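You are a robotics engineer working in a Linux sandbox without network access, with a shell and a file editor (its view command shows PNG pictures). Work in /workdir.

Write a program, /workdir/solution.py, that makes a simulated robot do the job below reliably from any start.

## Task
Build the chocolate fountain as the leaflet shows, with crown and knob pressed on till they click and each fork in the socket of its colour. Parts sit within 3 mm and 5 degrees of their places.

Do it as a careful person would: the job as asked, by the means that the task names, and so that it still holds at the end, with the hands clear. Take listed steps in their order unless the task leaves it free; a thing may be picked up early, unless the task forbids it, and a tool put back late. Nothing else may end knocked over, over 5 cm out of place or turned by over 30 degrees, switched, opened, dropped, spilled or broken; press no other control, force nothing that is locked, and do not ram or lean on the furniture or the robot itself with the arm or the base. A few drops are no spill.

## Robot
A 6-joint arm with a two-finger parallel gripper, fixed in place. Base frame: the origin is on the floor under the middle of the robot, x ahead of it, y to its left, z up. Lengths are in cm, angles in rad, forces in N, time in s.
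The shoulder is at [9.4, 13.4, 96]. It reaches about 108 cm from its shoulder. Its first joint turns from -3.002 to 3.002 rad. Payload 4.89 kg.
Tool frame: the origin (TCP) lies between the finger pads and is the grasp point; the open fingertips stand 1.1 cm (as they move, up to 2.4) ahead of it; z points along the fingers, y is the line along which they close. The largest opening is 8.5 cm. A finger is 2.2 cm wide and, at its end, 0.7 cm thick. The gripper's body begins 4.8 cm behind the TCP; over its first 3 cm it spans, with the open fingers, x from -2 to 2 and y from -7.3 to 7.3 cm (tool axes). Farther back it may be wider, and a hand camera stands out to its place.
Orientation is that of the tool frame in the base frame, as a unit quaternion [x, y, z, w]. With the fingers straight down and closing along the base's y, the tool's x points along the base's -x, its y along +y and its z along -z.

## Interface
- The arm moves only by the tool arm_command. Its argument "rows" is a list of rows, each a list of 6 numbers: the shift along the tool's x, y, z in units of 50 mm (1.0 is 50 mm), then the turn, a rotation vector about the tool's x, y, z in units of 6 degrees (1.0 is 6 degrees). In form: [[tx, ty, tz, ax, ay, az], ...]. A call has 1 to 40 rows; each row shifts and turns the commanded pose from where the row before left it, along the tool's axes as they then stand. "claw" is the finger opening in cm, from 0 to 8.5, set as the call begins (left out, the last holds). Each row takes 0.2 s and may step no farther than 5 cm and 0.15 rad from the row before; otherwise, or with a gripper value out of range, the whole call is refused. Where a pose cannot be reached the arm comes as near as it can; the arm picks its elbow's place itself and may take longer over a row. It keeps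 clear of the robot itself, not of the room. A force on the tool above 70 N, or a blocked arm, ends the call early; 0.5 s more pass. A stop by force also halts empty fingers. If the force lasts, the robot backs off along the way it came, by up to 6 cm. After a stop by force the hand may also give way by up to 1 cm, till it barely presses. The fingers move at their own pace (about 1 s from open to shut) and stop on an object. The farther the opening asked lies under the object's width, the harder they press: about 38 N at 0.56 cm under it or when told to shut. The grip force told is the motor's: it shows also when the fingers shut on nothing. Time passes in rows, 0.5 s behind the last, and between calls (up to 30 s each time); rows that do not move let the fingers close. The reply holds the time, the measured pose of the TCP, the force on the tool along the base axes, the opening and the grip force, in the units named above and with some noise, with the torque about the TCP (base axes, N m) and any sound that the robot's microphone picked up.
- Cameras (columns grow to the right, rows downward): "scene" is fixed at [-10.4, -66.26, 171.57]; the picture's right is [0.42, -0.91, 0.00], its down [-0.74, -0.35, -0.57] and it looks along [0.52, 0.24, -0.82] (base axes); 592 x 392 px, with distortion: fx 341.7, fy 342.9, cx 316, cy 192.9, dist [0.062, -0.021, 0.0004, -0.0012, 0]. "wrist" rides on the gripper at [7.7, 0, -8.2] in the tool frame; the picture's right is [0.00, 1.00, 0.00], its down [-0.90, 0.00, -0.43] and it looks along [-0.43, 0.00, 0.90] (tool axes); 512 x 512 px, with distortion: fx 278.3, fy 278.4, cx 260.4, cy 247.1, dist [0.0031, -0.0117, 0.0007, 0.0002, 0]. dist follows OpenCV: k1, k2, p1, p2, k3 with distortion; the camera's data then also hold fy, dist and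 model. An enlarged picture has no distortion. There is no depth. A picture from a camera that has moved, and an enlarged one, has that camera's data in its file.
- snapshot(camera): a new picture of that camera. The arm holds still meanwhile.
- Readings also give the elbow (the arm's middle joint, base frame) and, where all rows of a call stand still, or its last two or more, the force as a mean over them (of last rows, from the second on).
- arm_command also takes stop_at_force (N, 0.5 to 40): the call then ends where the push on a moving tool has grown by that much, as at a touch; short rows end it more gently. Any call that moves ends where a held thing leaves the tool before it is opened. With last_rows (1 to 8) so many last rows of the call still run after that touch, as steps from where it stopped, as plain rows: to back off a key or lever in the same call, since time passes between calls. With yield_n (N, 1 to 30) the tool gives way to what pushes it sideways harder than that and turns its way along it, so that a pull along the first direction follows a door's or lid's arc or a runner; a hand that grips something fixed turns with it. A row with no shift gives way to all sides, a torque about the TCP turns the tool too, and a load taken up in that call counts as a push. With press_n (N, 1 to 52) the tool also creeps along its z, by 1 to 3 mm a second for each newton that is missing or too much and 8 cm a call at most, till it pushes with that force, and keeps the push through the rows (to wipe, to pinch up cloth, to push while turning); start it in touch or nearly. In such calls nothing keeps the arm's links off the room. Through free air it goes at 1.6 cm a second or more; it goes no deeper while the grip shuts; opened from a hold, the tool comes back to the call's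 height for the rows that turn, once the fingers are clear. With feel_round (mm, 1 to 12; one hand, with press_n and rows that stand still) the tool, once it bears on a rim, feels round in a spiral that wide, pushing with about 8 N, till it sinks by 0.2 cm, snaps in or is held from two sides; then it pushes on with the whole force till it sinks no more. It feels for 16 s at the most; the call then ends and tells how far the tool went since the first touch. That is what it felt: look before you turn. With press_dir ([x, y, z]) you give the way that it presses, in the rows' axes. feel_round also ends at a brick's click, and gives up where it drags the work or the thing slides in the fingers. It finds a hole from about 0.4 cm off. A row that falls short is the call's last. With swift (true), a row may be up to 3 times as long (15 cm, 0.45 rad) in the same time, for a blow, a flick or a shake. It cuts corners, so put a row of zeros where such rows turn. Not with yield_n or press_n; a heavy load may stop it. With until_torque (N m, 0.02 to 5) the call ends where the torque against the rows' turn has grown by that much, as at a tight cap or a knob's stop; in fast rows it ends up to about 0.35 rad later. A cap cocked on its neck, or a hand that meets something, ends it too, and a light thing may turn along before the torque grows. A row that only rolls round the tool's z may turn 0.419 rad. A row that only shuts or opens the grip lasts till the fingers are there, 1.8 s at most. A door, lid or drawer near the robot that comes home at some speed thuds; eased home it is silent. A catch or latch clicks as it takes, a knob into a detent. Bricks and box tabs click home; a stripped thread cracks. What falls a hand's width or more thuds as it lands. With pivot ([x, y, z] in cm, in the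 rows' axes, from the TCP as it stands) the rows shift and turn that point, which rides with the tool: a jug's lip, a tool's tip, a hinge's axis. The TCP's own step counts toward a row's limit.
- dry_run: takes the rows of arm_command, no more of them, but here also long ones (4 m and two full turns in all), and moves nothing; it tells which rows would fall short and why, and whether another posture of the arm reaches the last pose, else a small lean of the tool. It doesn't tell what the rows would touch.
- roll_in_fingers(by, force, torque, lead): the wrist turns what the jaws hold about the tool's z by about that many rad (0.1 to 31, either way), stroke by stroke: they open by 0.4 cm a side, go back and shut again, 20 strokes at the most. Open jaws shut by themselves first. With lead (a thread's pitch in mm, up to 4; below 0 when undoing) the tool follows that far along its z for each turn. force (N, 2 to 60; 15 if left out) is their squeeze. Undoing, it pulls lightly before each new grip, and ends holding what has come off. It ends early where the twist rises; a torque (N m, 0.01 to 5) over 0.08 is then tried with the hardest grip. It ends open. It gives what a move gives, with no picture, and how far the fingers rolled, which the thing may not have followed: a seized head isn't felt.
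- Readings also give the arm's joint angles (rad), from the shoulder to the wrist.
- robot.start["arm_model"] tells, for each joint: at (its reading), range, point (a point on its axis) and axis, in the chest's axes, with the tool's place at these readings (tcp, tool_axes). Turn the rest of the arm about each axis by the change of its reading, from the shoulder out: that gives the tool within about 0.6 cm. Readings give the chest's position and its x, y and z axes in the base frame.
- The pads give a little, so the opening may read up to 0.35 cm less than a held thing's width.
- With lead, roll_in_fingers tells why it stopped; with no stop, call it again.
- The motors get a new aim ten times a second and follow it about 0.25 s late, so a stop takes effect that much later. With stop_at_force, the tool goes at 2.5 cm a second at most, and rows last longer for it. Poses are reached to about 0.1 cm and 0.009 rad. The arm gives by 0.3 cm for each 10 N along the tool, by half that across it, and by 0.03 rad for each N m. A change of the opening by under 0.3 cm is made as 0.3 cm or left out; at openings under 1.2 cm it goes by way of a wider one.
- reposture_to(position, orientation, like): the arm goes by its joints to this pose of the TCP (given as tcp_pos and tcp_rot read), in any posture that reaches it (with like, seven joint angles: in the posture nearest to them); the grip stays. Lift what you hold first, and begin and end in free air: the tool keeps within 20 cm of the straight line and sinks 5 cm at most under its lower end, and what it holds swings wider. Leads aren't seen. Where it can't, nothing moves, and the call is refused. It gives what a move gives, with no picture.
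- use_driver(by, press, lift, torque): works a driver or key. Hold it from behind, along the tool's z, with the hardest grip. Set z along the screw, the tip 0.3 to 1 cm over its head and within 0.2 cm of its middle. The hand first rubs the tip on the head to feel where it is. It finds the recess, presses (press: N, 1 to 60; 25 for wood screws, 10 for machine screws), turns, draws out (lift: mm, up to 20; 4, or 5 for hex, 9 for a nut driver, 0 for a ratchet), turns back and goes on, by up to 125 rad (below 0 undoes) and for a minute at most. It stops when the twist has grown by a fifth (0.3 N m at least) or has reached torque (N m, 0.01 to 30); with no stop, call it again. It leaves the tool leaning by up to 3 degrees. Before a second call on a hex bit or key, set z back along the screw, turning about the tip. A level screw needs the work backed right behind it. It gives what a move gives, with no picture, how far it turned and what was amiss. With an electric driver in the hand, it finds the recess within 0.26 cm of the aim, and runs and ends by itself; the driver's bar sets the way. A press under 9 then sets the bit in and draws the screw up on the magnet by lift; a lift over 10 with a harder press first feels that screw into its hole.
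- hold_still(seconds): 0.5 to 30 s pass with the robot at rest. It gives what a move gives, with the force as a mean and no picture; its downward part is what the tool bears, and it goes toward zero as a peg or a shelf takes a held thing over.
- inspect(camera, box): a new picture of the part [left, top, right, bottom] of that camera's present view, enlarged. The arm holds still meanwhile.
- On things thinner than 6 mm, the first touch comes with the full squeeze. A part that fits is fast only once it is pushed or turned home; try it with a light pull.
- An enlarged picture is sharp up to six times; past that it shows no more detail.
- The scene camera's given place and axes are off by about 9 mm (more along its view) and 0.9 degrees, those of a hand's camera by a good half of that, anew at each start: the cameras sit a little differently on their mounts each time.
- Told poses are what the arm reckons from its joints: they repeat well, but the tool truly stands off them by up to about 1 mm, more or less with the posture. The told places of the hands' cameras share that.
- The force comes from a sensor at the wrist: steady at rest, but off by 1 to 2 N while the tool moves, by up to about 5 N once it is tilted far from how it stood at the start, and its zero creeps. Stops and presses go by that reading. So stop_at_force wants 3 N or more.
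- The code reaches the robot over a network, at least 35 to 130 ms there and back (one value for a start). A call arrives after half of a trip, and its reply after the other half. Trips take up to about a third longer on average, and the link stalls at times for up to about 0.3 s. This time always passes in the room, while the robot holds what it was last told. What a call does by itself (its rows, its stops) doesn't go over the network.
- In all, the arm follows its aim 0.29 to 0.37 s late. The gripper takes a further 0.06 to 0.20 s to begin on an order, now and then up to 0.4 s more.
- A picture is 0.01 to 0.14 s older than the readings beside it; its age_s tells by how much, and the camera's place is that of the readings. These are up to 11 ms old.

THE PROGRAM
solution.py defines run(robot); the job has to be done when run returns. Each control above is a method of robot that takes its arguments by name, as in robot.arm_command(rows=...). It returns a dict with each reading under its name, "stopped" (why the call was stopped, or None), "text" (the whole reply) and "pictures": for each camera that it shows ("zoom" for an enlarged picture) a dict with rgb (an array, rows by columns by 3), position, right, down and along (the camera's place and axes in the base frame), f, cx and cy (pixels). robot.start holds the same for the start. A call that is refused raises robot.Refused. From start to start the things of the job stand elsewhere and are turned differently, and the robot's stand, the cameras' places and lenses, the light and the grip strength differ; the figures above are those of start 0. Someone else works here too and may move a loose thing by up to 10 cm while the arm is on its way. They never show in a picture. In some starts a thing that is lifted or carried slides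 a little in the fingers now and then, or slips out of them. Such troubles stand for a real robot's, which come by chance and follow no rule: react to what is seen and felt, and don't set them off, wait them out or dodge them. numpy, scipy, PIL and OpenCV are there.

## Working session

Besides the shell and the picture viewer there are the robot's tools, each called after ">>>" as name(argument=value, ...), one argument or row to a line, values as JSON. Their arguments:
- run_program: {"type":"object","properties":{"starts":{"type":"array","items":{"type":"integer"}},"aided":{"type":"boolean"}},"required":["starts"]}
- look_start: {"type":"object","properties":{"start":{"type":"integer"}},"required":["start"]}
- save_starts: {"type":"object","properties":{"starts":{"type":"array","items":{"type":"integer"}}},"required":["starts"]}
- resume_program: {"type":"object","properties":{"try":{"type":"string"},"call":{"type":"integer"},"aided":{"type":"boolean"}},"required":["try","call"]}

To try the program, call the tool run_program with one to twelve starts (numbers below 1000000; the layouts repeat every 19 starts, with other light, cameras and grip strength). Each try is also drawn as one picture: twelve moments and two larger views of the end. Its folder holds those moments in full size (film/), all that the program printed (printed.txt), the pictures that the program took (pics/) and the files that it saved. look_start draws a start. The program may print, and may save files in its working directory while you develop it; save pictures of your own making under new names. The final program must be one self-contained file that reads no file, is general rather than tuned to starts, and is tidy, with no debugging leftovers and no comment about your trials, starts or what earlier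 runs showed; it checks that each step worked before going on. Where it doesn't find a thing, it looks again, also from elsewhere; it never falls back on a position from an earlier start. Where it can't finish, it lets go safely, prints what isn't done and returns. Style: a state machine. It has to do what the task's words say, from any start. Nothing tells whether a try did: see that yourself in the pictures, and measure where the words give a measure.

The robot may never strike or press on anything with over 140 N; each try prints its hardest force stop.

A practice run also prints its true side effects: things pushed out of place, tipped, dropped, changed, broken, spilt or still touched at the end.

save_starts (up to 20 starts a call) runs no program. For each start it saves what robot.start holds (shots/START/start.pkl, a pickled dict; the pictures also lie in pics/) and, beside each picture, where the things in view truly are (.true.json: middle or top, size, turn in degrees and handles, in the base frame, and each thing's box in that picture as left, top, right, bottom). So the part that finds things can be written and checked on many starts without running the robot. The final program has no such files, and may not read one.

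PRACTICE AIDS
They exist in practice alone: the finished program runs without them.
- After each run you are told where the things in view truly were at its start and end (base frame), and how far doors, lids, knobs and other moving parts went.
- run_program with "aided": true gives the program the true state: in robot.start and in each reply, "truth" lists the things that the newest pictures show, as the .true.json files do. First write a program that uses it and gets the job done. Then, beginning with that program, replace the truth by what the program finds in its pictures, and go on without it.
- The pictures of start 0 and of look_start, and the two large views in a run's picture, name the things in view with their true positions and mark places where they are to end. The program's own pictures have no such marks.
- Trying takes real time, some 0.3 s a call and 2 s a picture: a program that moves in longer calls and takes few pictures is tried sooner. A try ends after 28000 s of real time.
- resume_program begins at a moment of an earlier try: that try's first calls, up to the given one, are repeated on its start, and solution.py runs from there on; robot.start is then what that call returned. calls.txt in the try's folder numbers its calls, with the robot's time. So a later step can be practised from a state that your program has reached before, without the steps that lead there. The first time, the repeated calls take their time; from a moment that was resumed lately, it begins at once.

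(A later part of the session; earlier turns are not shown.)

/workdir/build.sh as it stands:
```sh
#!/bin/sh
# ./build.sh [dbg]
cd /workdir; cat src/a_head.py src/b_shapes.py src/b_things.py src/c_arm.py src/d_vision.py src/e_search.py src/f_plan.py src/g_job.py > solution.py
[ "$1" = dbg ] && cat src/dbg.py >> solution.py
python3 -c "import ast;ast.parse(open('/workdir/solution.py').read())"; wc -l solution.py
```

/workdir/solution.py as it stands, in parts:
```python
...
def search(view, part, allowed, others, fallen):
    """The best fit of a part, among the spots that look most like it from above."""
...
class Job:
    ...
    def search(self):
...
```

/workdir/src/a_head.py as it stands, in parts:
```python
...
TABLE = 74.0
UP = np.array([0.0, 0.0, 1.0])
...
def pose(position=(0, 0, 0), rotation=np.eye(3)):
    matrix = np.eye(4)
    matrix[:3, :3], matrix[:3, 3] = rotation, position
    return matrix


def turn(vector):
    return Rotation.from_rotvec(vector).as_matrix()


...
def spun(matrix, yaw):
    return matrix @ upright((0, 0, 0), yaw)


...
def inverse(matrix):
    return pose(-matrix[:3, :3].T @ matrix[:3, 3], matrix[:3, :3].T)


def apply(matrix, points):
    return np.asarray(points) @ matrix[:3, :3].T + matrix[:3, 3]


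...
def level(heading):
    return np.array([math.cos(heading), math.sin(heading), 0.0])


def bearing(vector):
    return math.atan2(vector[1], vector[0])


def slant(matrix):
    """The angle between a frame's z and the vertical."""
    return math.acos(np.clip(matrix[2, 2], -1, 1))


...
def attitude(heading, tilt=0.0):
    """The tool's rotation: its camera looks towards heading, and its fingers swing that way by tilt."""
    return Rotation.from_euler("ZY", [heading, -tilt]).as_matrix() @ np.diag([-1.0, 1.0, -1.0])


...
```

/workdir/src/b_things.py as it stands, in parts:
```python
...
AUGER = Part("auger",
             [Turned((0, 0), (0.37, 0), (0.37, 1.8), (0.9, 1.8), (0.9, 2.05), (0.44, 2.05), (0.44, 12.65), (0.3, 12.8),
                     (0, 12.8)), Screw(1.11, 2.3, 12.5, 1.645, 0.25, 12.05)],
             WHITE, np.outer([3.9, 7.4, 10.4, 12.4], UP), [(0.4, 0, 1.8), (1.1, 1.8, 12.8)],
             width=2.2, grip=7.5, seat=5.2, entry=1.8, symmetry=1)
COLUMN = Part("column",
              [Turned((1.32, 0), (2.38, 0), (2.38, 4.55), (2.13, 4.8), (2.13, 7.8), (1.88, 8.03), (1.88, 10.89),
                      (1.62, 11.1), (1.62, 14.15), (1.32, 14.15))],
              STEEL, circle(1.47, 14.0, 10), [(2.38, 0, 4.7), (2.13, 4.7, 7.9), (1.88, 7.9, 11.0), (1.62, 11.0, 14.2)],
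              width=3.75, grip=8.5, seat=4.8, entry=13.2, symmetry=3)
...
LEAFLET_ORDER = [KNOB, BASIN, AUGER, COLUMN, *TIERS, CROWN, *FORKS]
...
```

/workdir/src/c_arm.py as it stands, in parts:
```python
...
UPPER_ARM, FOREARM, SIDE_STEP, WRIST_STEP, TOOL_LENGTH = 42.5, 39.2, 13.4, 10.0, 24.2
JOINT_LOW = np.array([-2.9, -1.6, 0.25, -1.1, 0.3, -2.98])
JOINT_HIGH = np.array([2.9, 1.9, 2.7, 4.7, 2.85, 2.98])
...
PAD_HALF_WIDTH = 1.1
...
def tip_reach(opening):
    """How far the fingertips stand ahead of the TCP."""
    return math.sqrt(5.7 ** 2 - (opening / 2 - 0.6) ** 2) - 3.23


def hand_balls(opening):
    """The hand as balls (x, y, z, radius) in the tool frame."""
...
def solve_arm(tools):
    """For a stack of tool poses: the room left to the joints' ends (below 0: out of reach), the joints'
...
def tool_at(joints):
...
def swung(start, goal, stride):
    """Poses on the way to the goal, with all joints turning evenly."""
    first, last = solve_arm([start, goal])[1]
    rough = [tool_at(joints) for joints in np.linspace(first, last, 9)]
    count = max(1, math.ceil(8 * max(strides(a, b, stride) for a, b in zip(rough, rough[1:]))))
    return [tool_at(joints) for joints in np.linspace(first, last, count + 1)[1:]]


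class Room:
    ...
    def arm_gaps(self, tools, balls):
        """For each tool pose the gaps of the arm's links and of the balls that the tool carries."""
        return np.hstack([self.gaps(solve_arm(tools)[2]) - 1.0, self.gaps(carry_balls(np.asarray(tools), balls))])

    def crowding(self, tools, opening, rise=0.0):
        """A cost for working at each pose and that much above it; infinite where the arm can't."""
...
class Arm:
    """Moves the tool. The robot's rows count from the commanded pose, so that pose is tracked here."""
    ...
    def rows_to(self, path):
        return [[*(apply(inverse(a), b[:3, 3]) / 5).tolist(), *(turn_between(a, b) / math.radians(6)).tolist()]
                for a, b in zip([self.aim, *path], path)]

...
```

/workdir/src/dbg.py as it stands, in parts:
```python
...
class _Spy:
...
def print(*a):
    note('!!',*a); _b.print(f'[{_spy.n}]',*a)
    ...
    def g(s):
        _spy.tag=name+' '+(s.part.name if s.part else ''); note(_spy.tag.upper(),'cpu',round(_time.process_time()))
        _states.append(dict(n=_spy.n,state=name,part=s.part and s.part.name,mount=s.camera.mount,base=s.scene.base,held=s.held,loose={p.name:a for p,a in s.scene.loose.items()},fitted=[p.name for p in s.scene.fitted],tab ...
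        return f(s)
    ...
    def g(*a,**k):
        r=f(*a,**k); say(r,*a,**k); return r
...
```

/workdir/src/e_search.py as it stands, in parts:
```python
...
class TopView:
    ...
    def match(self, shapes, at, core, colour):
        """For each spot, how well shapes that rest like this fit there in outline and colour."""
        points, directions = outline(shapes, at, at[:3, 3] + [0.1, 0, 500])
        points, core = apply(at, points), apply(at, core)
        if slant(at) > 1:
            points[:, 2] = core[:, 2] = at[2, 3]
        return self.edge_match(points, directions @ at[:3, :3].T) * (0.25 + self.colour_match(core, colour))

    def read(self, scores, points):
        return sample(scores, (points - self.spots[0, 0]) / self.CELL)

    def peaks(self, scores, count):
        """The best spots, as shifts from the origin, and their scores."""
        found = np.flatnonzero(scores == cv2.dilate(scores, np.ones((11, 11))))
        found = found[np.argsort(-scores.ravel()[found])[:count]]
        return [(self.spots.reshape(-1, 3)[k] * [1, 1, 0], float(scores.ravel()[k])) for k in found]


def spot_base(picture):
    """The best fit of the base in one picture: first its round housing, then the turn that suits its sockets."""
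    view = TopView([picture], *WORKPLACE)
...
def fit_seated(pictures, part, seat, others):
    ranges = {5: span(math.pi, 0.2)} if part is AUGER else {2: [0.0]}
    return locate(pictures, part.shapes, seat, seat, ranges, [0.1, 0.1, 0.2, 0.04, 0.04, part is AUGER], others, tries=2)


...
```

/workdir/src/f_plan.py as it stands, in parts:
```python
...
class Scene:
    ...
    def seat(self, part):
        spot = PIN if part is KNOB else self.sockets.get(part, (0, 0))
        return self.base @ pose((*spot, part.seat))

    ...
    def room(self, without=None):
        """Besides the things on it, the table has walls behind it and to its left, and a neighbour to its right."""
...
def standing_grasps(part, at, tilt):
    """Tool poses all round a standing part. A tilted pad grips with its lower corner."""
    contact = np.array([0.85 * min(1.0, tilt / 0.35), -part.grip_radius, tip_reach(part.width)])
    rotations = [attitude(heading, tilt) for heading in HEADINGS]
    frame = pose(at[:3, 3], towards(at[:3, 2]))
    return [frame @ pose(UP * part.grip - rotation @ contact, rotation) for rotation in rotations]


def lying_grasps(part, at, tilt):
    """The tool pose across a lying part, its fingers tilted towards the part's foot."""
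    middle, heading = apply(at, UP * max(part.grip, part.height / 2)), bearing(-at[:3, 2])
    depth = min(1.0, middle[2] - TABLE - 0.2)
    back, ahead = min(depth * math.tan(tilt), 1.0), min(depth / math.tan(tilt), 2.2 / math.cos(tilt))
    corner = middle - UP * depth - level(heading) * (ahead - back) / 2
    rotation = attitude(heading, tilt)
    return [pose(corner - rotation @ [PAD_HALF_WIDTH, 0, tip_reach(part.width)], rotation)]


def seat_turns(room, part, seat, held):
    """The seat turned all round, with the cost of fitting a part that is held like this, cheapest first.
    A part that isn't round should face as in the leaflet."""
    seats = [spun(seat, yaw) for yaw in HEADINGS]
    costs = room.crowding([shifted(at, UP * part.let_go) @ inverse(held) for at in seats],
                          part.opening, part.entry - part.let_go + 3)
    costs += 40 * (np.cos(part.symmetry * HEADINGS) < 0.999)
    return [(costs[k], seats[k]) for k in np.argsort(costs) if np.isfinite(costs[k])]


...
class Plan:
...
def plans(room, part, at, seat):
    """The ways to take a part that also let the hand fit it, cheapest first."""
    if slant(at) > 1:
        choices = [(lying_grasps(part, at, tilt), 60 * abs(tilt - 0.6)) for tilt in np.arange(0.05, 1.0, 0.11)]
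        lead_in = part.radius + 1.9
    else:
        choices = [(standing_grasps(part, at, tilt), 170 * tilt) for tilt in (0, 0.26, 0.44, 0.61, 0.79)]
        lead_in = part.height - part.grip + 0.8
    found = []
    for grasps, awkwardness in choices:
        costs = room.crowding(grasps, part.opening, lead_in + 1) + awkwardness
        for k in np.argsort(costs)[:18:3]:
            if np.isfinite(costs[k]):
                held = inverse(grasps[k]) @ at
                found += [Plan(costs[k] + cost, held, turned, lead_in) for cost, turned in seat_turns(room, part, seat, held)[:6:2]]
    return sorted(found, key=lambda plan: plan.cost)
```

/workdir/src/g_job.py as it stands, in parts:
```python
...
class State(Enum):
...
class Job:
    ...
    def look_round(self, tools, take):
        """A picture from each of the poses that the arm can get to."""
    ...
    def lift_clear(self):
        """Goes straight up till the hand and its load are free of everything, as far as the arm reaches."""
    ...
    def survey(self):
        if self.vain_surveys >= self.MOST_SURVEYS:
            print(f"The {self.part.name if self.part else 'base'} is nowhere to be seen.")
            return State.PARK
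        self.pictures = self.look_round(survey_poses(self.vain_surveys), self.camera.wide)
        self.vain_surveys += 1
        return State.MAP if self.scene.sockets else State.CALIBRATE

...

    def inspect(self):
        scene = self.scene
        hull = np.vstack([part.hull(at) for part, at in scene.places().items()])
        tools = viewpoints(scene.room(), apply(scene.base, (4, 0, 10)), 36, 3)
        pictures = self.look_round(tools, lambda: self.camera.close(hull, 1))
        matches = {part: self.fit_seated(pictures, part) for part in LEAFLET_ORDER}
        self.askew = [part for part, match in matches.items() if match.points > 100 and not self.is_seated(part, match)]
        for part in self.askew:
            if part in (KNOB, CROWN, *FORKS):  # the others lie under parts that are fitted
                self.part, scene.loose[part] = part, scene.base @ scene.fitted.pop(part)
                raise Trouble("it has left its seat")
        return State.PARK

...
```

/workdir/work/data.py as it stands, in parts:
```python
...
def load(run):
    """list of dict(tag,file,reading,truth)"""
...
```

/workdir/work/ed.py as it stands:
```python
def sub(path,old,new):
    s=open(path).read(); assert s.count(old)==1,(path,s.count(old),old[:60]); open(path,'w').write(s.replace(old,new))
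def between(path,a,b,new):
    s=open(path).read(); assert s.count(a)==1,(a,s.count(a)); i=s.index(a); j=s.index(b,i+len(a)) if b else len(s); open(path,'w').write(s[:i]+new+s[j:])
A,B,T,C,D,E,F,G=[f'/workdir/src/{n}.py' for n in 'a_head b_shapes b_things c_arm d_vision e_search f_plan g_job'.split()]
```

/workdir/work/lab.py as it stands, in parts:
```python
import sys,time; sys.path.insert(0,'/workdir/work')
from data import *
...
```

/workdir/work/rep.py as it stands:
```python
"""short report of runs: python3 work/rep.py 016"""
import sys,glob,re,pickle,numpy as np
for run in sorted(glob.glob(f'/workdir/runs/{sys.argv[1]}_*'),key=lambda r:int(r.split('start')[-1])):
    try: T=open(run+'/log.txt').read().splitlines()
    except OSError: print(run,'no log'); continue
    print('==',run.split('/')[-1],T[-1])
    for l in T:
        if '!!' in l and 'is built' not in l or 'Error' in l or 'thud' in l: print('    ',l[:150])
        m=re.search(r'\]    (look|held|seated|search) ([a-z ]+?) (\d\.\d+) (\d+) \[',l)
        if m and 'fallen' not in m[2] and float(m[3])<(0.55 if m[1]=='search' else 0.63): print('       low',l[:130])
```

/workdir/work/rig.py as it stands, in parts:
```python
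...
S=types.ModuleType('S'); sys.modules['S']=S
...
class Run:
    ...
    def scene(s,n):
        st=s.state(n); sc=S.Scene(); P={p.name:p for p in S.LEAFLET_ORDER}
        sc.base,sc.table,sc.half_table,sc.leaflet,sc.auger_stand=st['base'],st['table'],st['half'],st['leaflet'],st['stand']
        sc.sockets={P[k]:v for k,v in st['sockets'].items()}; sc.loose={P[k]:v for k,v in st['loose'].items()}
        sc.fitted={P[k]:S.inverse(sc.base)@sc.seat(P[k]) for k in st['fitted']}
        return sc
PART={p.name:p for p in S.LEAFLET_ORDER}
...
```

```bash
cd /workdir && grep -n -A16 "APPROACH RED" runs/016_start25/log.txt | head -20 | cut -c1-200; cat > /tmp/a.py <<'EOF'
import sys; sys.path.insert(0,'work')
from rig import *
r=Run('016_start25')
for l in r.L:
    if l['call']=='dry_run' and 320<l['n']<336: print(l['n'],l['text'][:330].replace('\n',' | '))
sc=r.scene(325); part=PART['red fork']; room=sc.room(part)
P=S.plans(room,part,sc.loose[part],sc.seat(part)); print(len(P))
for p in P:
    t=p.seat@S.inverse(p.held); g=sc.loose[part]@S.inverse(p.held)
    print(round(p.cost),'picktilt',round(180-math.degrees(S.slant(g))),'dir',round(math.degrees(S.bearing(t[:3,2]))),t[:3,3].round(1),S.solve_arm([t])[1][0].round(2))
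EOF
python3 /tmp/a.py
```

```text
233:[324 522s] APPROACH RED FORK cpu 42
234-[325 522s]     dry row 32, 33, 34, 35 (row 32: the arm would meet the robot's body; short by 2.3 cm and 0.14 rad; no clear posture reaches 
235-[326 522s]     dry row 30, 31, 32, 33, 34, 35 (row 30: the arm would meet the robot's body; short by 1.7 cm and 0.14 rad; no clear posture 
236-[327 522s]     dry row 27, 28, 29, 30, 31, 32 (row 27: the arm would meet the robot's body; short by 1.0 cm and 0.087 rad; no clear posture
237-[328 522s]     dry row 28, 29, 30, 31 (row 28: the arm would meet the robot's body; short by 2.9 cm and 0.175 rad; no clear posture reaches
238-[329 522s]     dry row 32, 33, 34 (row 32: the arm would meet the robot's body; short by 4.9 cm and 0.0 rad; no clear posture reaches the l
239-[330 522s]     dry row 28, 29, 30, 31 (row 28: the arm would meet the robot's body; short by 0.9 cm and 0.052 rad; another posture of the a
240-[331 522s]     dry row 25, 26, 27, 28 (row 25: the arm would meet the robot's body; short by 3.4 cm and 0.227 rad; no clear posture reaches
241-[332 522s]     dry row 24, 25, 26, 27 (row 24: the arm would meet the robot's body; short by 0.5 cm and 0.035 rad; another posture of the a
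242-[333 522s]     dry row 25, 26, 27, 28 (row 25: the arm would meet the robot's body; short by 4.2 cm and 0.262 rad; no clear posture reaches
243-[334 522s]     dry row 24, 25, 26, 27 (row 24: the arm would meet the robot's body; short by 3.4 cm and 0.209 rad; another posture of the a
244-[335 522s]     dry row 3, 26, 27, 28, 29, 30 (row 3: the arm would meet the robot's body; short by 1.7 cm and 0.0 rad; another posture of t
245-[335 522s] !! red fork, approach: there is no way to take it
246-[335 522s] RECOVER RED FORK cpu 44
247-[337 529s] SEARCH RED FORK cpu 44
248-[347 543s]    search red fork 0.9 389 [45.87, -31.59, 76.0] 90.0 err [-0.13, 0.01, 0.0] tilt 90
249:[347 543s] APPROACH RED FORK cpu 45
250-[348 543s]     dry row 22, 23, 24, 25 (row 22: the arm would meet the robot's body; short by 2.2 cm and 0.14 rad; no clear posture reaches 
251-[349 543s]     dry row 21, 22, 23, 24, 25, 26 (row 21: the arm would meet the robot's body; short by 1.7 cm and 0.14 rad; no clear posture 
252-[350 543s]     dry row 22, 23, 24, 25 (row 22: the arm would meet the robot's body; short by 3.4 cm and 0.192 rad; no clear posture reaches
325 would fall short: row 32, 33, 34, 35 (row 32: the arm would meet the robot's body; short by 2.3 cm and 0.14 rad; no clear posture reaches the last pose from here; it does with the tool turned by [0.052, -0.192, 0.157] rad about the base axes)
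326 would fall short: row 30, 31, 32, 33, 34, 35 (row 30: the arm would meet the robot's body; short by 1.7 cm and 0.14 rad; no clear posture reaches the last pose from here; it does with the tool turned by [-0.017, -0.401, 0.332] rad about the base axes)
327 would fall short: row 27, 28, 29, 30, 31, 32 (row 27: the arm would meet the robot's body; short by 1.0 cm and 0.087 rad; no clear posture reaches the last pose from here; it does with the tool turned by [0.035, -0.192, 0.175] rad about the base axes)
328 would fall short: row 28, 29, 30, 31 (row 28: the arm would meet the robot's body; short by 2.9 cm and 0.175 rad; no clear posture reaches the last pose from here; it does with the tool turned by [0.105, 0.0, 0.244] rad about the base axes)
329 would fall short: row 32, 33, 34 (row 32: the arm would meet the robot's body; short by 4.9 cm and 0.0 rad; no clear posture reaches the last pose from here; it does with the tool turned by [0.122, 0.035, 0.227] rad about the base axes)
330 would fall short: row 28, 29, 30, 31 (row 28: the arm would meet the robot's body; short by 0.9 cm and 0.052 rad; another posture of the arm reaches the last pose)
331 would fall short: row 25, 26, 27, 28 (row 25: the arm would meet the robot's body; short by 3.4 cm and 0.227 rad; no clear posture reaches the last pose from here; it does with the tool turned by [0.07, -0.017, 0.244] rad about the base axes)
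332 would fall short: row 24, 25, 26, 27 (row 24: the arm would meet the robot's body; short by 0.5 cm and 0.035 rad; another posture of the arm reaches the last pose)
333 would fall short: row 25, 26, 27, 28 (row 25: the arm would meet the robot's body; short by 4.2 cm and 0.262 rad; no clear posture reaches the last pose from here; it does with the tool turned by [0.035, 0.0, 0.262] rad about the base axes)
334 would fall short: row 24, 25, 26, 27 (row 24: the arm would meet the robot's body; short by 3.4 cm and 0.209 rad; another posture of the arm reaches the last pose)
335 would fall short: row 3, 26, 27, 28, 29, 30 (row 3: the arm would meet the robot's body; short by 1.7 cm and 0.0 rad; another posture of the arm reaches the last pose)
18
12 picktilt 28 dir -8 [ 18.3 -49.1  84.3] [-2.05  0.41  2.21  2.06  0.59  0.92]
12 picktilt 28 dir -28 [ 18.4 -48.5  84.3] [-2.09  0.44  2.48  2.87  0.49  1.51]
16 picktilt 22 dir -8 [ 18.3 -49.1  84.3] [-2.07  0.45  2.18  1.9   0.52  0.77]
17 picktilt 22 dir 2 [ 18.2 -49.4  84.3] [-2.04  0.51  2.03  1.65  0.62  0.59]
19 picktilt 28 dir 12 [ 18.3 -49.7  84.3] [-1.98  0.52  1.92  1.61  0.77  0.59]
22 picktilt 22 dir 12 [ 18.3 -49.7  84.3] [-1.99  0.57  1.88  1.47  0.72  0.47]
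23 picktilt 15 dir -8 [ 18.3 -49.1  84.1] [-2.09  0.51  2.14  1.72  0.46  0.59]
23 picktilt 15 dir 2 [ 18.3 -49.4  84.1] [-2.05  0.57  1.98  1.49  0.58  0.44]
30 picktilt 9 dir -8 [ 18.3 -49.1  83.8] [-2.1   0.58  2.08  1.49  0.42  0.37]
36 picktilt 9 dir 12 [ 18.4 -49.7  83.8] [-2.01  0.71  1.78  1.17  0.67  0.21]
37 picktilt 3 dir -8 [ 18.4 -49.1  83.6] [-2.1   0.66  2.01  1.23  0.4   0.12]
37 picktilt 34 dir -18 [ 18.4 -48.8  84.3] [-2.04  0.36  2.35  2.48  0.62  1.3 ]
38 picktilt 34 dir -28 [ 18.5 -48.6  84.3] [-2.05  0.38  2.47  2.87  0.6   1.59]
40 picktilt 15 dir 22 [ 18.4 -50.   84.1] [-1.95  0.7   1.69  1.2   0.81  0.27]
43 picktilt 3 dir 12 [ 18.5 -49.7  83.6] [-2.01  0.78  1.72  1.01  0.66  0.06]
45 picktilt 34 dir 12 [ 18.3 -49.7  84.3] [-1.95  0.47  1.96  1.74  0.82  0.7 ]
60 picktilt 9 dir 82 [ 19.7 -50.9  83.8] [-1.61  1.09  0.96  0.64  1.47  0.02]
77 picktilt 3 dir 82 [ 19.7 -50.8  83.6] [-1.61  1.16  0.89  0.53  1.47  0.  ]
```

View /workdir/runs/016_start25/film.png

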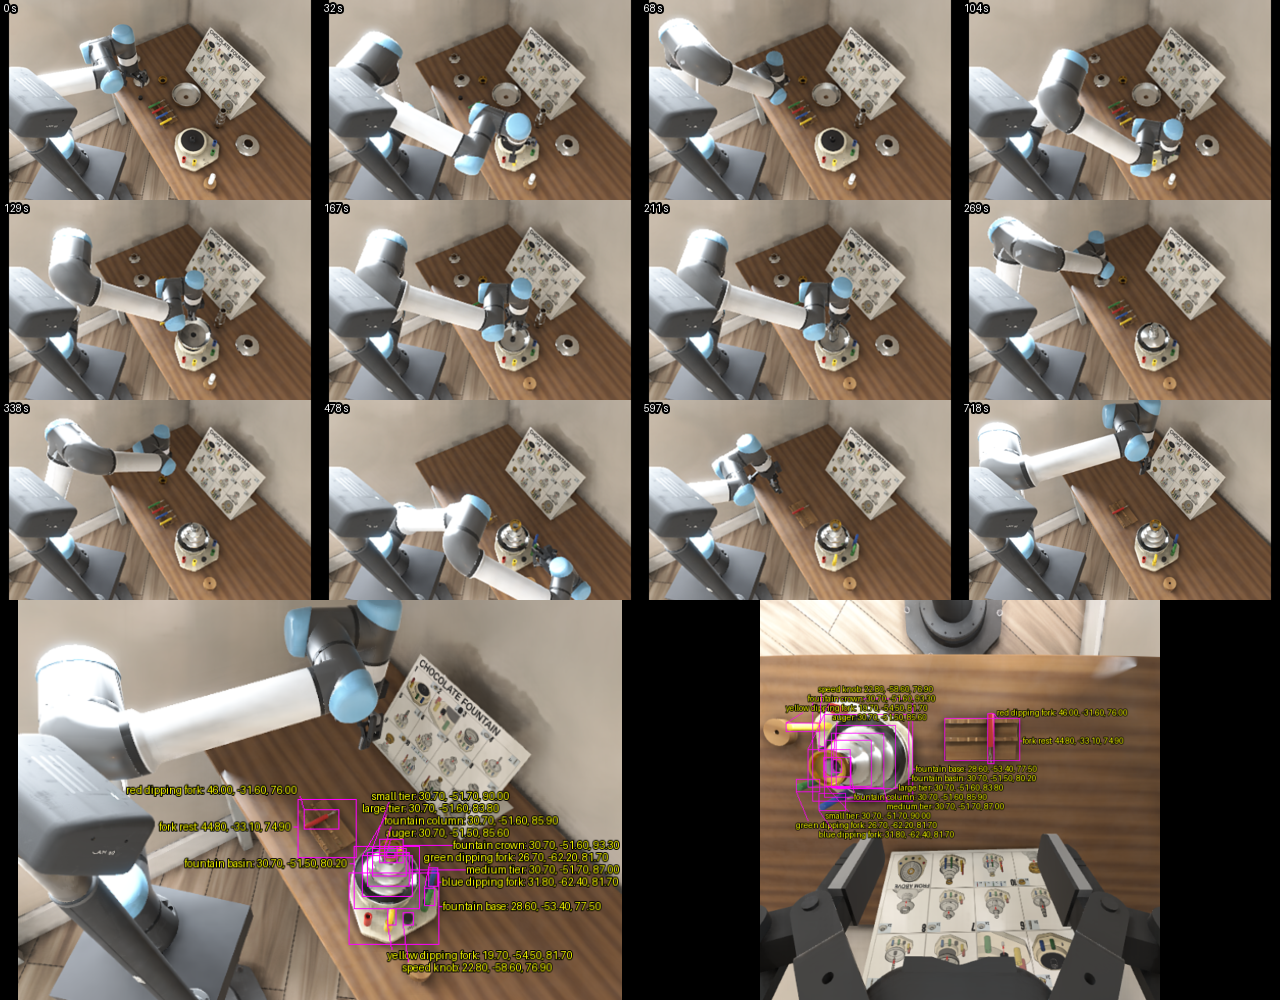

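```bash
cd /workdir && cat src/a_head.py src/c_arm.py > solution.py && cat >> solution.py <<'EOF'

import re
def run(robot):
    arm=Arm(robot)
    def probe(js):
        path=swung(arm.aim,tool_at(js[0]),30)[::3]+[tool_at(j) for j in js]
        k=len(path)-len(js)
        try: r=robot.dry_run(rows=arm.rows_to(path))
        except robot.Refused as e: return 'R'+str(e)[:40]
        if 'would fall short' not in r: return '  ok '
        n=int(re.search(r'row (\d+)',r['would fall short'])[1])-1-k
        return ('early' if n<0 else f'{js[n][0]:5.2f}')+('' if 'body' in r['would fall short'] else '?')
    for lift in (-0.1,0.2,0.45,0.7,1.0):
        print(lift,[probe([(p,lift,e,lift+e-0.0,math.pi/2,0) for p in np.arange(-1.3,-2.7,-0.06)]) for e in (1.0,1.4,1.8,2.1,2.4) if lift+e<3.0])
EOF
```

```text
(no output)
```

>>> run_program(
  starts=[25,20],
)

```text
start 25: the program ran to its end; ended at 2 s after 22 calls; force stops 0; side effects: none; picture: runs/017_start25/film.png
truly, at the start (base frame, cm): fountain base middle [28.6, -53.4, 77.5], turned -48.0 degrees; fountain basin middle [58.2, -43.1, 75.7], turned -132.0 degrees; auger middle [12.7, -63.0, 81.0], turned -151.0 degrees; fountain column middle [44.9, -63.4, 81.1], turned 140.0 degrees; large tier middle [36.5, -78.9, 75.2], turned -29.0 degrees; medium tier middle [64.3, -15.0, 75.2], turned 57.0 degrees; small tier middle [79.6, -5.9, 75.2], turned 9.0 degrees; green dipping fork middle [49.0, -28.5, 76.0], turned -135.0 degrees; red dipping fork middle [46.2, -31.3, 76.0], turned -135.0 degrees; blue dipping fork middle [43.4, -34.2, 76.0], turned -135.0 degrees; yellow dipping fork middle [40.5, -37.1, 76.0], turned -135.0 degrees; fountain crown middle [66.1, -27.5, 75.1],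 turned 54.0 degrees; speed knob middle [51.4, -18.2, 74.9], turned 71.0 degrees; fork rest middle [44.9, -32.9, 74.9], turned -135.0 degrees
truly, at the end (base frame, cm): fountain base middle [28.6, -53.4, 77.5], turned -48.0 degrees; fountain basin middle [58.2, -43.1, 75.7], turned -132.0 degrees; auger middle [12.7, -63.0, 81.0], turned -151.0 degrees; fountain column middle [44.9, -63.4, 81.1], turned 140.0 degrees; large tier middle [36.5, -78.9, 75.2], turned -29.0 degrees; medium tier middle [64.3, -15.0, 75.2], turned 57.0 degrees; small tier middle [79.6, -5.9, 75.2], turned 9.0 degrees; green dipping fork middle [49.0, -28.5, 76.0], turned -135.0 degrees; red dipping fork middle [46.2, -31.3, 76.0], turned -135.0 degrees; blue dipping fork middle [43.4, -34.2, 76.0], turned -135.0 degrees; yellow dipping fork middle [40.5, -37.1, 76.0], turned -135.0 degrees; fountain crown middle [66.1, -27.5, 75.1], turned 54.0 degrees; speed knob middle [51.4, -18.2, 74.9], turned 71.0 degrees; fork rest middle [44.9, -32.9, 74.9], turned -135.0 degrees
-0.1 ['-1.48', '-1.78', '-2.02', '-1.96', '-1.90']
0.2 ['-1.96', '-2.02', '-2.02', '-2.02', '-1.96']
0.45 ['-1.96', '-1.96', '-1.96', '-1.96', '-1.90']
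0.7 ['-2.08', '-2.08', '-2.08', '-2.08']
1.0 ['-2.62', '-2.62', '-2.62']

start 20: the program ran to its end; ended at 1 s after 22 calls; force stops 0; side effects: none; picture: runs/017_start20/film.png
truly, at the start (base frame, cm): fountain base middle [50.0, -42.8, 77.5], turned 135.0 degrees; fountain basin middle [70.3, -30.1, 75.7], turned -146.0 degrees; auger middle [35.4, -52.6, 81.0], turned -118.0 degrees; fountain column middle [33.3, -37.4, 81.1], turned 40.0 degrees; large tier middle [40.9, -71.8, 75.2], turned 33.0 degrees; medium tier middle [89.8, -26.2, 75.2], turned 46.0 degrees; small tier middle [62.9, -7.7, 75.2], turned -120.0 degrees; green dipping fork middle [50.5, -14.7, 76.0], turned -136.0 degrees; red dipping fork middle [47.6, -17.5, 76.0], turned -136.0 degrees; blue dipping fork middle [44.7, -20.3, 76.0], turned -136.0 degrees; yellow dipping fork middle [41.8, -23.2, 76.0], turned -136.0 degrees; fountain crown middle [78.7, 0.3, 75.1], turned -165.0 degrees; speed knob middle [69.3, 3.3, 74.9], turned -68.0 degrees; fork rest middle [46.3, -19.1, 74.9], turned -136.0 degrees
truly, at the end (base frame, cm): fountain base middle [50.0, -42.8, 77.5], turned 135.0 degrees; fountain basin middle [70.3, -30.1, 75.7], turned -146.0 degrees; auger middle [35.4, -52.6, 81.0], turned -118.0 degrees; fountain column middle [33.3, -37.4, 81.1], turned 40.0 degrees; large tier middle [40.9, -71.8, 75.2], turned 33.0 degrees; medium tier middle [89.8, -26.2, 75.2], turned 46.0 degrees; small tier middle [62.9, -7.7, 75.2], turned -120.0 degrees; green dipping fork middle [50.5, -14.7, 76.0], turned -136.0 degrees; red dipping fork middle [47.6, -17.5, 76.0], turned -136.0 degrees; blue dipping fork middle [44.7, -20.3, 76.0], turned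 -136.0 degrees; yellow dipping fork middle [41.8, -23.2, 76.0], turned -136.0 degrees; fountain crown middle [78.7, 0.3, 75.1], turned -165.0 degrees; speed knob middle [69.3, 3.3, 74.9], turned -68.0 degrees; fork rest middle [46.3, -19.1, 74.9], turned -136.0 degrees
-0.1 ['-1.60', '-1.78', '-2.02', '-1.96', '-1.90']
0.2 ['-1.96', '-2.02', '-2.02', '-2.02', '-1.96']
0.45 ['-1.96', '-1.96', '-1.96', '-1.96', '-1.96']
0.7 ['-2.08', '-2.08', '-2.08', '-2.08']
1.0 ['-2.62', '-2.62', '-2.62']
```

```bash
cd /workdir && python3 -c "
import pickle;d=pickle.load(open('shots/0/start.pkl','rb'))['arm_model']
print([ (j['range']) for j in d['joints']] if 'joints' in d else d)" | cut -c1-600
cat > /tmp/e.py <<'EOF'
import sys; sys.path.insert(0,'/workdir/work')
from ed import *
sub(C,"JOINT_LOW = np.array([-2.9, -1.6, 0.25, -1.1, 0.3, -2.98])","JOINT_LOW = np.array([-1.87, -1.6, 0.25, -1.1, 0.3, -2.98])  # the first joint is limited by the robot's mast")
between(F,"def lying_grasps(","def seat_turns(",'''def lying_grasps(part, at, tilt):
    """Tool poses across a lying part, the fingers tilted towards its foot: upright or leaning to a side,
    with the camera before or behind them."""
    middle, way = apply(at, UP * max(part.grip, part.height / 2)), level(bearing(-at[:3, 2]))
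    depth = min(1.0, middle[2] - TABLE - 0.2)
    back, ahead = min(depth * math.tan(tilt), 1.0), min(depth / math.tan(tilt), 2.2 / math.cos(tilt))
    rotation = attitude(bearing(way), tilt)
    corner = -UP * depth - way * (ahead - back) / 2
    tool = pose(corner - rotation @ [PAD_HALF_WIDTH, 0, tip_reach(part.width)], rotation)
    return [spun(pose(middle, turn(way * lean)) @ tool, roll) for lean in (0, -0.25, 0.25) for roll in (0, math.pi)]


''')
between(F,"    if slant(at) > 1:\n        choices","    return sorted(found",'''    if slant(at) > 1:
        choices = [(lying_grasps(part, at, tilt), 60 * abs(tilt - 0.6) + np.repeat([0, 25, 25], 2))
                   for tilt in np.arange(0.05, 1.2, 0.11)]
        lead_in, picks = part.radius + 1.9, slice(3)
    else:
        choices = [(standing_grasps(part, at, tilt), 170 * tilt) for tilt in (0, 0.26, 0.44, 0.61, 0.79)]
        lead_in, picks = part.height - part.grip + 0.8, slice(0, 18, 3)
    found = []
    for grasps, awkwardness in choices:
        costs = room.crowding(grasps, part.opening, lead_in + 1) + awkwardness
        for k in np.argsort(costs)[picks]:
            if np.isfinite(costs[k]):
                held = inverse(grasps[k]) @ at
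                turns = seat_turns(room, part, seat, held)[:6:2]
                found += [Plan(costs[k] + cost, held, turned, lead_in) for cost, turned in turns]
''')
sub(G,'''            return State.PARK
        self.pictures = self.look_round(survey''','''            return State.PARK
        self.lift_clear()
        self.pictures = self.look_round(survey''')
sub(G,"matches = {part: self.fit_seated(pictures, part) for part in LEAFLET_ORDER}","matches = {part: self.fit_seated(pictures, part) for part in LEAFLET_ORDER if part not in (AUGER, COLUMN)}")
sub(G,"    def inspect(self):\n",'    def inspect(self):\n        """The auger and the column are out of sight by now."""\n')
EOF
python3 /tmp/e.py; cat > /tmp/a.py <<'EOF'
import sys,time; sys.path.insert(0,'work')
from rig import *
for run in sys.argv[1:]:
  r=Run(run); print(run)
  for st in r.states:
    if st['state']=='align' and 'fork' in st['part'] or st['state']=='approach' and run=='016_start25' and st['n']==324:
        n=max(x['n'] for x in r.states if x['state']=='approach' and x['n']<=st['n'])
        sc=r.scene(n); part=PART[st['part']]; room=sc.room(part)
        t0=time.time(); P=S.plans(room,part,sc.loose[part],sc.seat(part))
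        for p in P[:(8 if st['n']==324 else 1)]:
            t=p.seat@S.inverse(p.held); g=sc.loose[part]@S.inverse(p.held)
            print('  ',part.name,len(P),round(p.cost),'pick',round(180-math.degrees(S.slant(g))),'lean',round(g[2,1],2),'cam low' if g[2,0]<0 else 'cam high','place',round(180-math.degrees(S.slant(t))),'dir',round(math.degrees(S.bearing(t[:3,2]))),S.solve_arm([t])[1][0].round(2),S.solve_arm([g])[1][0,5].round(2),'gaps',room.arm_gaps([g,t],S.hand_balls(part.opening)).min(1).round(1),round(time.time()-t0,1))
EOF
python3 /tmp/a.py 016_start25 015_start20 016_start29 016_start33 016_start35 016_start38 016_start30 016_start24
```

```text
{'at': [-0.24609, -0.02583, 0.0, 1.78617, 1.76069, 1.57097, -0.24627], 'range': [[-2.96706, 2.96706], [-1.65806, 1.95477], [0.0, 0.0], [0.03491, 2.86234], [-1.15192, 4.76475], [-2.96706, 2.96706], [-3.05433, 3.05433]], 'point': [[6.0, 0.0, 0.0], [9.36, 13.38, 0.0], [9.36, 13.38, 0.0], [5.11, 0.95, 42.49], [42.44, -8.43, 35.1], [45.54, 3.88, 35.1], [55.24, 1.44, 25.1]], 'axis': [[0.0, 0.0, 1.0], [0.2437, 0.9699, 0.0], [0.0, 0.0, 0.0], [0.2437, 0.9699, 0.0], [-0.2437, -0.9699, 0.0], [-0.9699, 0.2437, -0.0003], [0.0002, -0.0003, -1.0]], 'slides': [False, False, False, False, False, False, False],
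016_start25
   blue fork 27 41 pick 28 lean -0.0 cam low place 62 dir 62 [-1.55  1.19  0.58  0.75  1.13  0.25] -0.29 gaps [0.8 2. ] 0.2
   green fork 43 23 pick 28 lean -0.0 cam low place 62 dir 62 [-1.61  1.15  0.65  0.77  1.18  0.22] -0.09 gaps [0.8 2.3] 0.2
   yellow fork 41 16 pick 22 lean 0.0 cam low place 68 dir 72 [-1.66  1.04  0.93  0.78  1.37  0.08] -0.39 gaps [3.  1.7] 0.2
   red fork 27 20 pick 28 lean -0.0 cam low place 62 dir -108 [-1.31  0.78  2.45  4.23  2.07 -2.85] -0.2 gaps [2.2 1. ] 0.2
   red fork 27 21 pick 28 lean 0.0 cam high place 62 dir -108 [-1.31  0.78  2.45  4.23  2.07  0.29] 2.95 gaps [2.2 1. ] 0.2
   red fork 27 25 pick 22 lean 0.0 cam low place 68 dir -108 [-1.3   0.88  2.41  4.42  2.11 -2.9 ] -0.19 gaps [3.1 1.1] 0.2
   red fork 27 25 pick 22 lean 0.0 cam high place 68 dir -108 [-1.3   0.88  2.41  4.42  2.11  0.24] 2.95 gaps [3.1 1.1] 0.2
   red fork 27 39 pick 22 lean 0.0 cam low place 68 dir 82 [-1.61  0.94  1.11  0.87  1.48  0.04] -0.19 gaps [3.1 0.3] 0.2
   red fork 27 40 pick 37 lean -0.25 cam low place 56 dir -104 [-1.38  0.68  2.5   4.1   1.92 -2.89] -0.21 gaps [2.2 0.9] 0.2
   red fork 27 40 pick 37 lean 0.25 cam high place 56 dir -104 [-1.38  0.68  2.5   4.1   1.92  0.25] 2.94 gaps [2.2 0.9] 0.2
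   red fork 27 43 pick 31 lean -0.25 cam low place 62 dir -104 [-1.36  0.79  2.48  4.3   1.96 -2.92] -0.17 gaps [2.5 1. ] 0.2
015_start20
   blue fork 5 63 pick 9 lean -0.0 cam low place 81 dir -145 [-0.52  0.84  1.51  1.13  2.67 -0.32] 0.0 gaps [0.8 1.1] 0.1
   green fork 50 36 pick 37 lean -0.25 cam low place 56 dir -141 [-0.52  0.67  1.64  1.83  2.45 -0.97] 0.26 gaps [1.1 2.4] 0.4
   yellow fork 7 35 pick 3 lean 0.0 cam low place 87 dir -145 [-0.52  1.24  0.72  0.51  2.69 -0.1 ] -0.11 gaps [2.7 2.2] 0.1
   red fork 12 47 pick 15 lean 0.0 cam low place 75 dir 75 [-1.15  1.33  0.39  0.5   0.91  0.22] 0.12 gaps [0.6 0.9] 0.2
016_start29
   blue fork 50 28 pick 34 lean 0.0 cam low place 56 dir 41 [-1.39  0.78  1.39  1.53  0.78  0.76] 0.85 gaps [0.7 2.2] 0.3
   green fork 69 16 pick 34 lean 0.0 cam high place 56 dir -49 [-1.18  0.7   2.29  3.93  1.31 -0.18] -2.21 gaps [0.7 2.3] 0.4
   yellow fork 79 1 pick 34 lean 0.0 cam high place 56 dir -49 [-0.93  0.7   2.29  3.96  1.51 -0.04] -2.35 gaps [3.  2.4] 0.4
   red fork 77 2 pick 34 lean 0.0 cam low place 56 dir -119 [-0.51  0.75  1.65  2.4   2.54 -1.57] 0.89 gaps [3.  2.2] 0.3
016_start33
   blue fork 51 28 pick 34 lean 0.0 cam low place 56 dir 53 [-1.56  0.62  1.64  1.4   1.04  0.41] 0.58 gaps [0.7 2. ] 0.4
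   green fork 71 19 pick 34 lean 0.0 cam low place 56 dir 3 [-1.79  0.28  2.41  2.31  0.65  1.11] 0.72 gaps [0.8 2. ] 0.4
   yellow fork 70 2 pick 34 lean -0.0 cam low place 56 dir -117 [-0.58  0.48  2.34  2.97  2.53 -1.75] 0.49 gaps [3.  1.9] 0.3
   red fork 83 2 pick 34 lean 0.0 cam low place 56 dir -117 [-0.5   0.5   2.21  2.76  2.54 -1.62] 0.65 gaps [3.  2.2] 0.3
016_start35
   blue fork 16 28 pick 34 lean -0.0 cam low place 56 dir -146 [-0.69  1.24  0.54  1.37  2.48 -1.08] -0.01 gaps [0.7 2. ] 0.2
   green fork 8 28 pick 34 lean 0.0 cam low place 56 dir 44 [-1.23  1.21  0.56  1.23  0.72  0.9 ] 0.14 gaps [0.7 0.6] 0.2
   yellow fork 54 2 pick 34 lean 0.0 cam low place 56 dir 34 [-1.36  1.13  0.73  1.37  0.7   0.96] -0.11 gaps [3.  1.7] 0.3
   red fork 57 1 pick 34 lean 0.0 cam low place 56 dir 44 [-1.4   1.19  0.57  1.08  0.81  0.7 ] 0.06 gaps [3.  2.2] 0.2
016_start38
   blue fork 43 27 pick 34 lean 0.0 cam low place 56 dir 176 [-0.71  1.17  0.58  0.88  2.09 -0.4 ] -0.24 gaps [0.8 2.4] 0.3
   green fork 35 17 pick 34 lean 0.0 cam low place 56 dir 86 [-1.11  1.2   0.51  0.81  1.14  0.32] -0.05 gaps [0.7 1.4] 0.3
   yellow fork 65 1 pick 34 lean -0.0 cam low place 56 dir 66 [-1.3   1.09  0.74  0.99  1.02  0.44] -0.32 gaps [3.  2.2] 0.3
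   red fork 73 1 pick 34 lean 0.0 cam low place 56 dir 66 [-1.36  1.03  0.85  1.02  1.06  0.39] -0.14 gaps [3.  2.3] 0.2
016_start30
   blue fork 11 37 pick 34 lean 0.0 cam low place 56 dir 27 [-1.39  1.15  0.72  1.47  0.66  1.08] -0.37 gaps [0.7 0.9] 0.3
   green fork 37 18 pick 34 lean -0.0 cam low place 56 dir 27 [-1.45  1.17  0.67  1.37  0.68  1.  ] -0.18 gaps [0.7 1.6] 0.3
   yellow fork 47 2 pick 34 lean -0.0 cam low place 56 dir 37 [-1.54  1.1   0.75  1.15  0.83  0.68] -0.46 gaps [2.5 2.4] 0.3
   red fork 60 5 pick 34 lean 0.0 cam low place 56 dir 7 [-1.62  0.74  1.58  2.08  0.62  1.27] -0.28 gaps [2.3 2.2] 0.2
016_start24
   blue fork 45 27 pick 34 lean 0.0 cam low place 56 dir -118 [-0.48  0.52  2.14  2.65  2.54 -1.56] 0.29 gaps [0.7 2.3] 0.3
   green fork 73 16 pick 34 lean 0.0 cam low place 56 dir -158 [-0.54  0.73  1.47  1.48  2.29 -0.64] 0.44 gaps [0.7 2.3] 0.3
   yellow fork 62 1 pick 34 lean 0.0 cam low place 56 dir 162 [-0.74  1.17  0.57  0.81  1.92 -0.25] 0.19 gaps [3.  2.4] 0.2
   red fork 66 2 pick 34 lean 0.0 cam low place 56 dir 102 [-1.05  1.19  0.52  0.77  1.31  0.18] 0.37 gaps [3.  1.5] 0.3
```

```bash
cd /workdir && ./build.sh dbg
```

```text
1609 solution.py
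```

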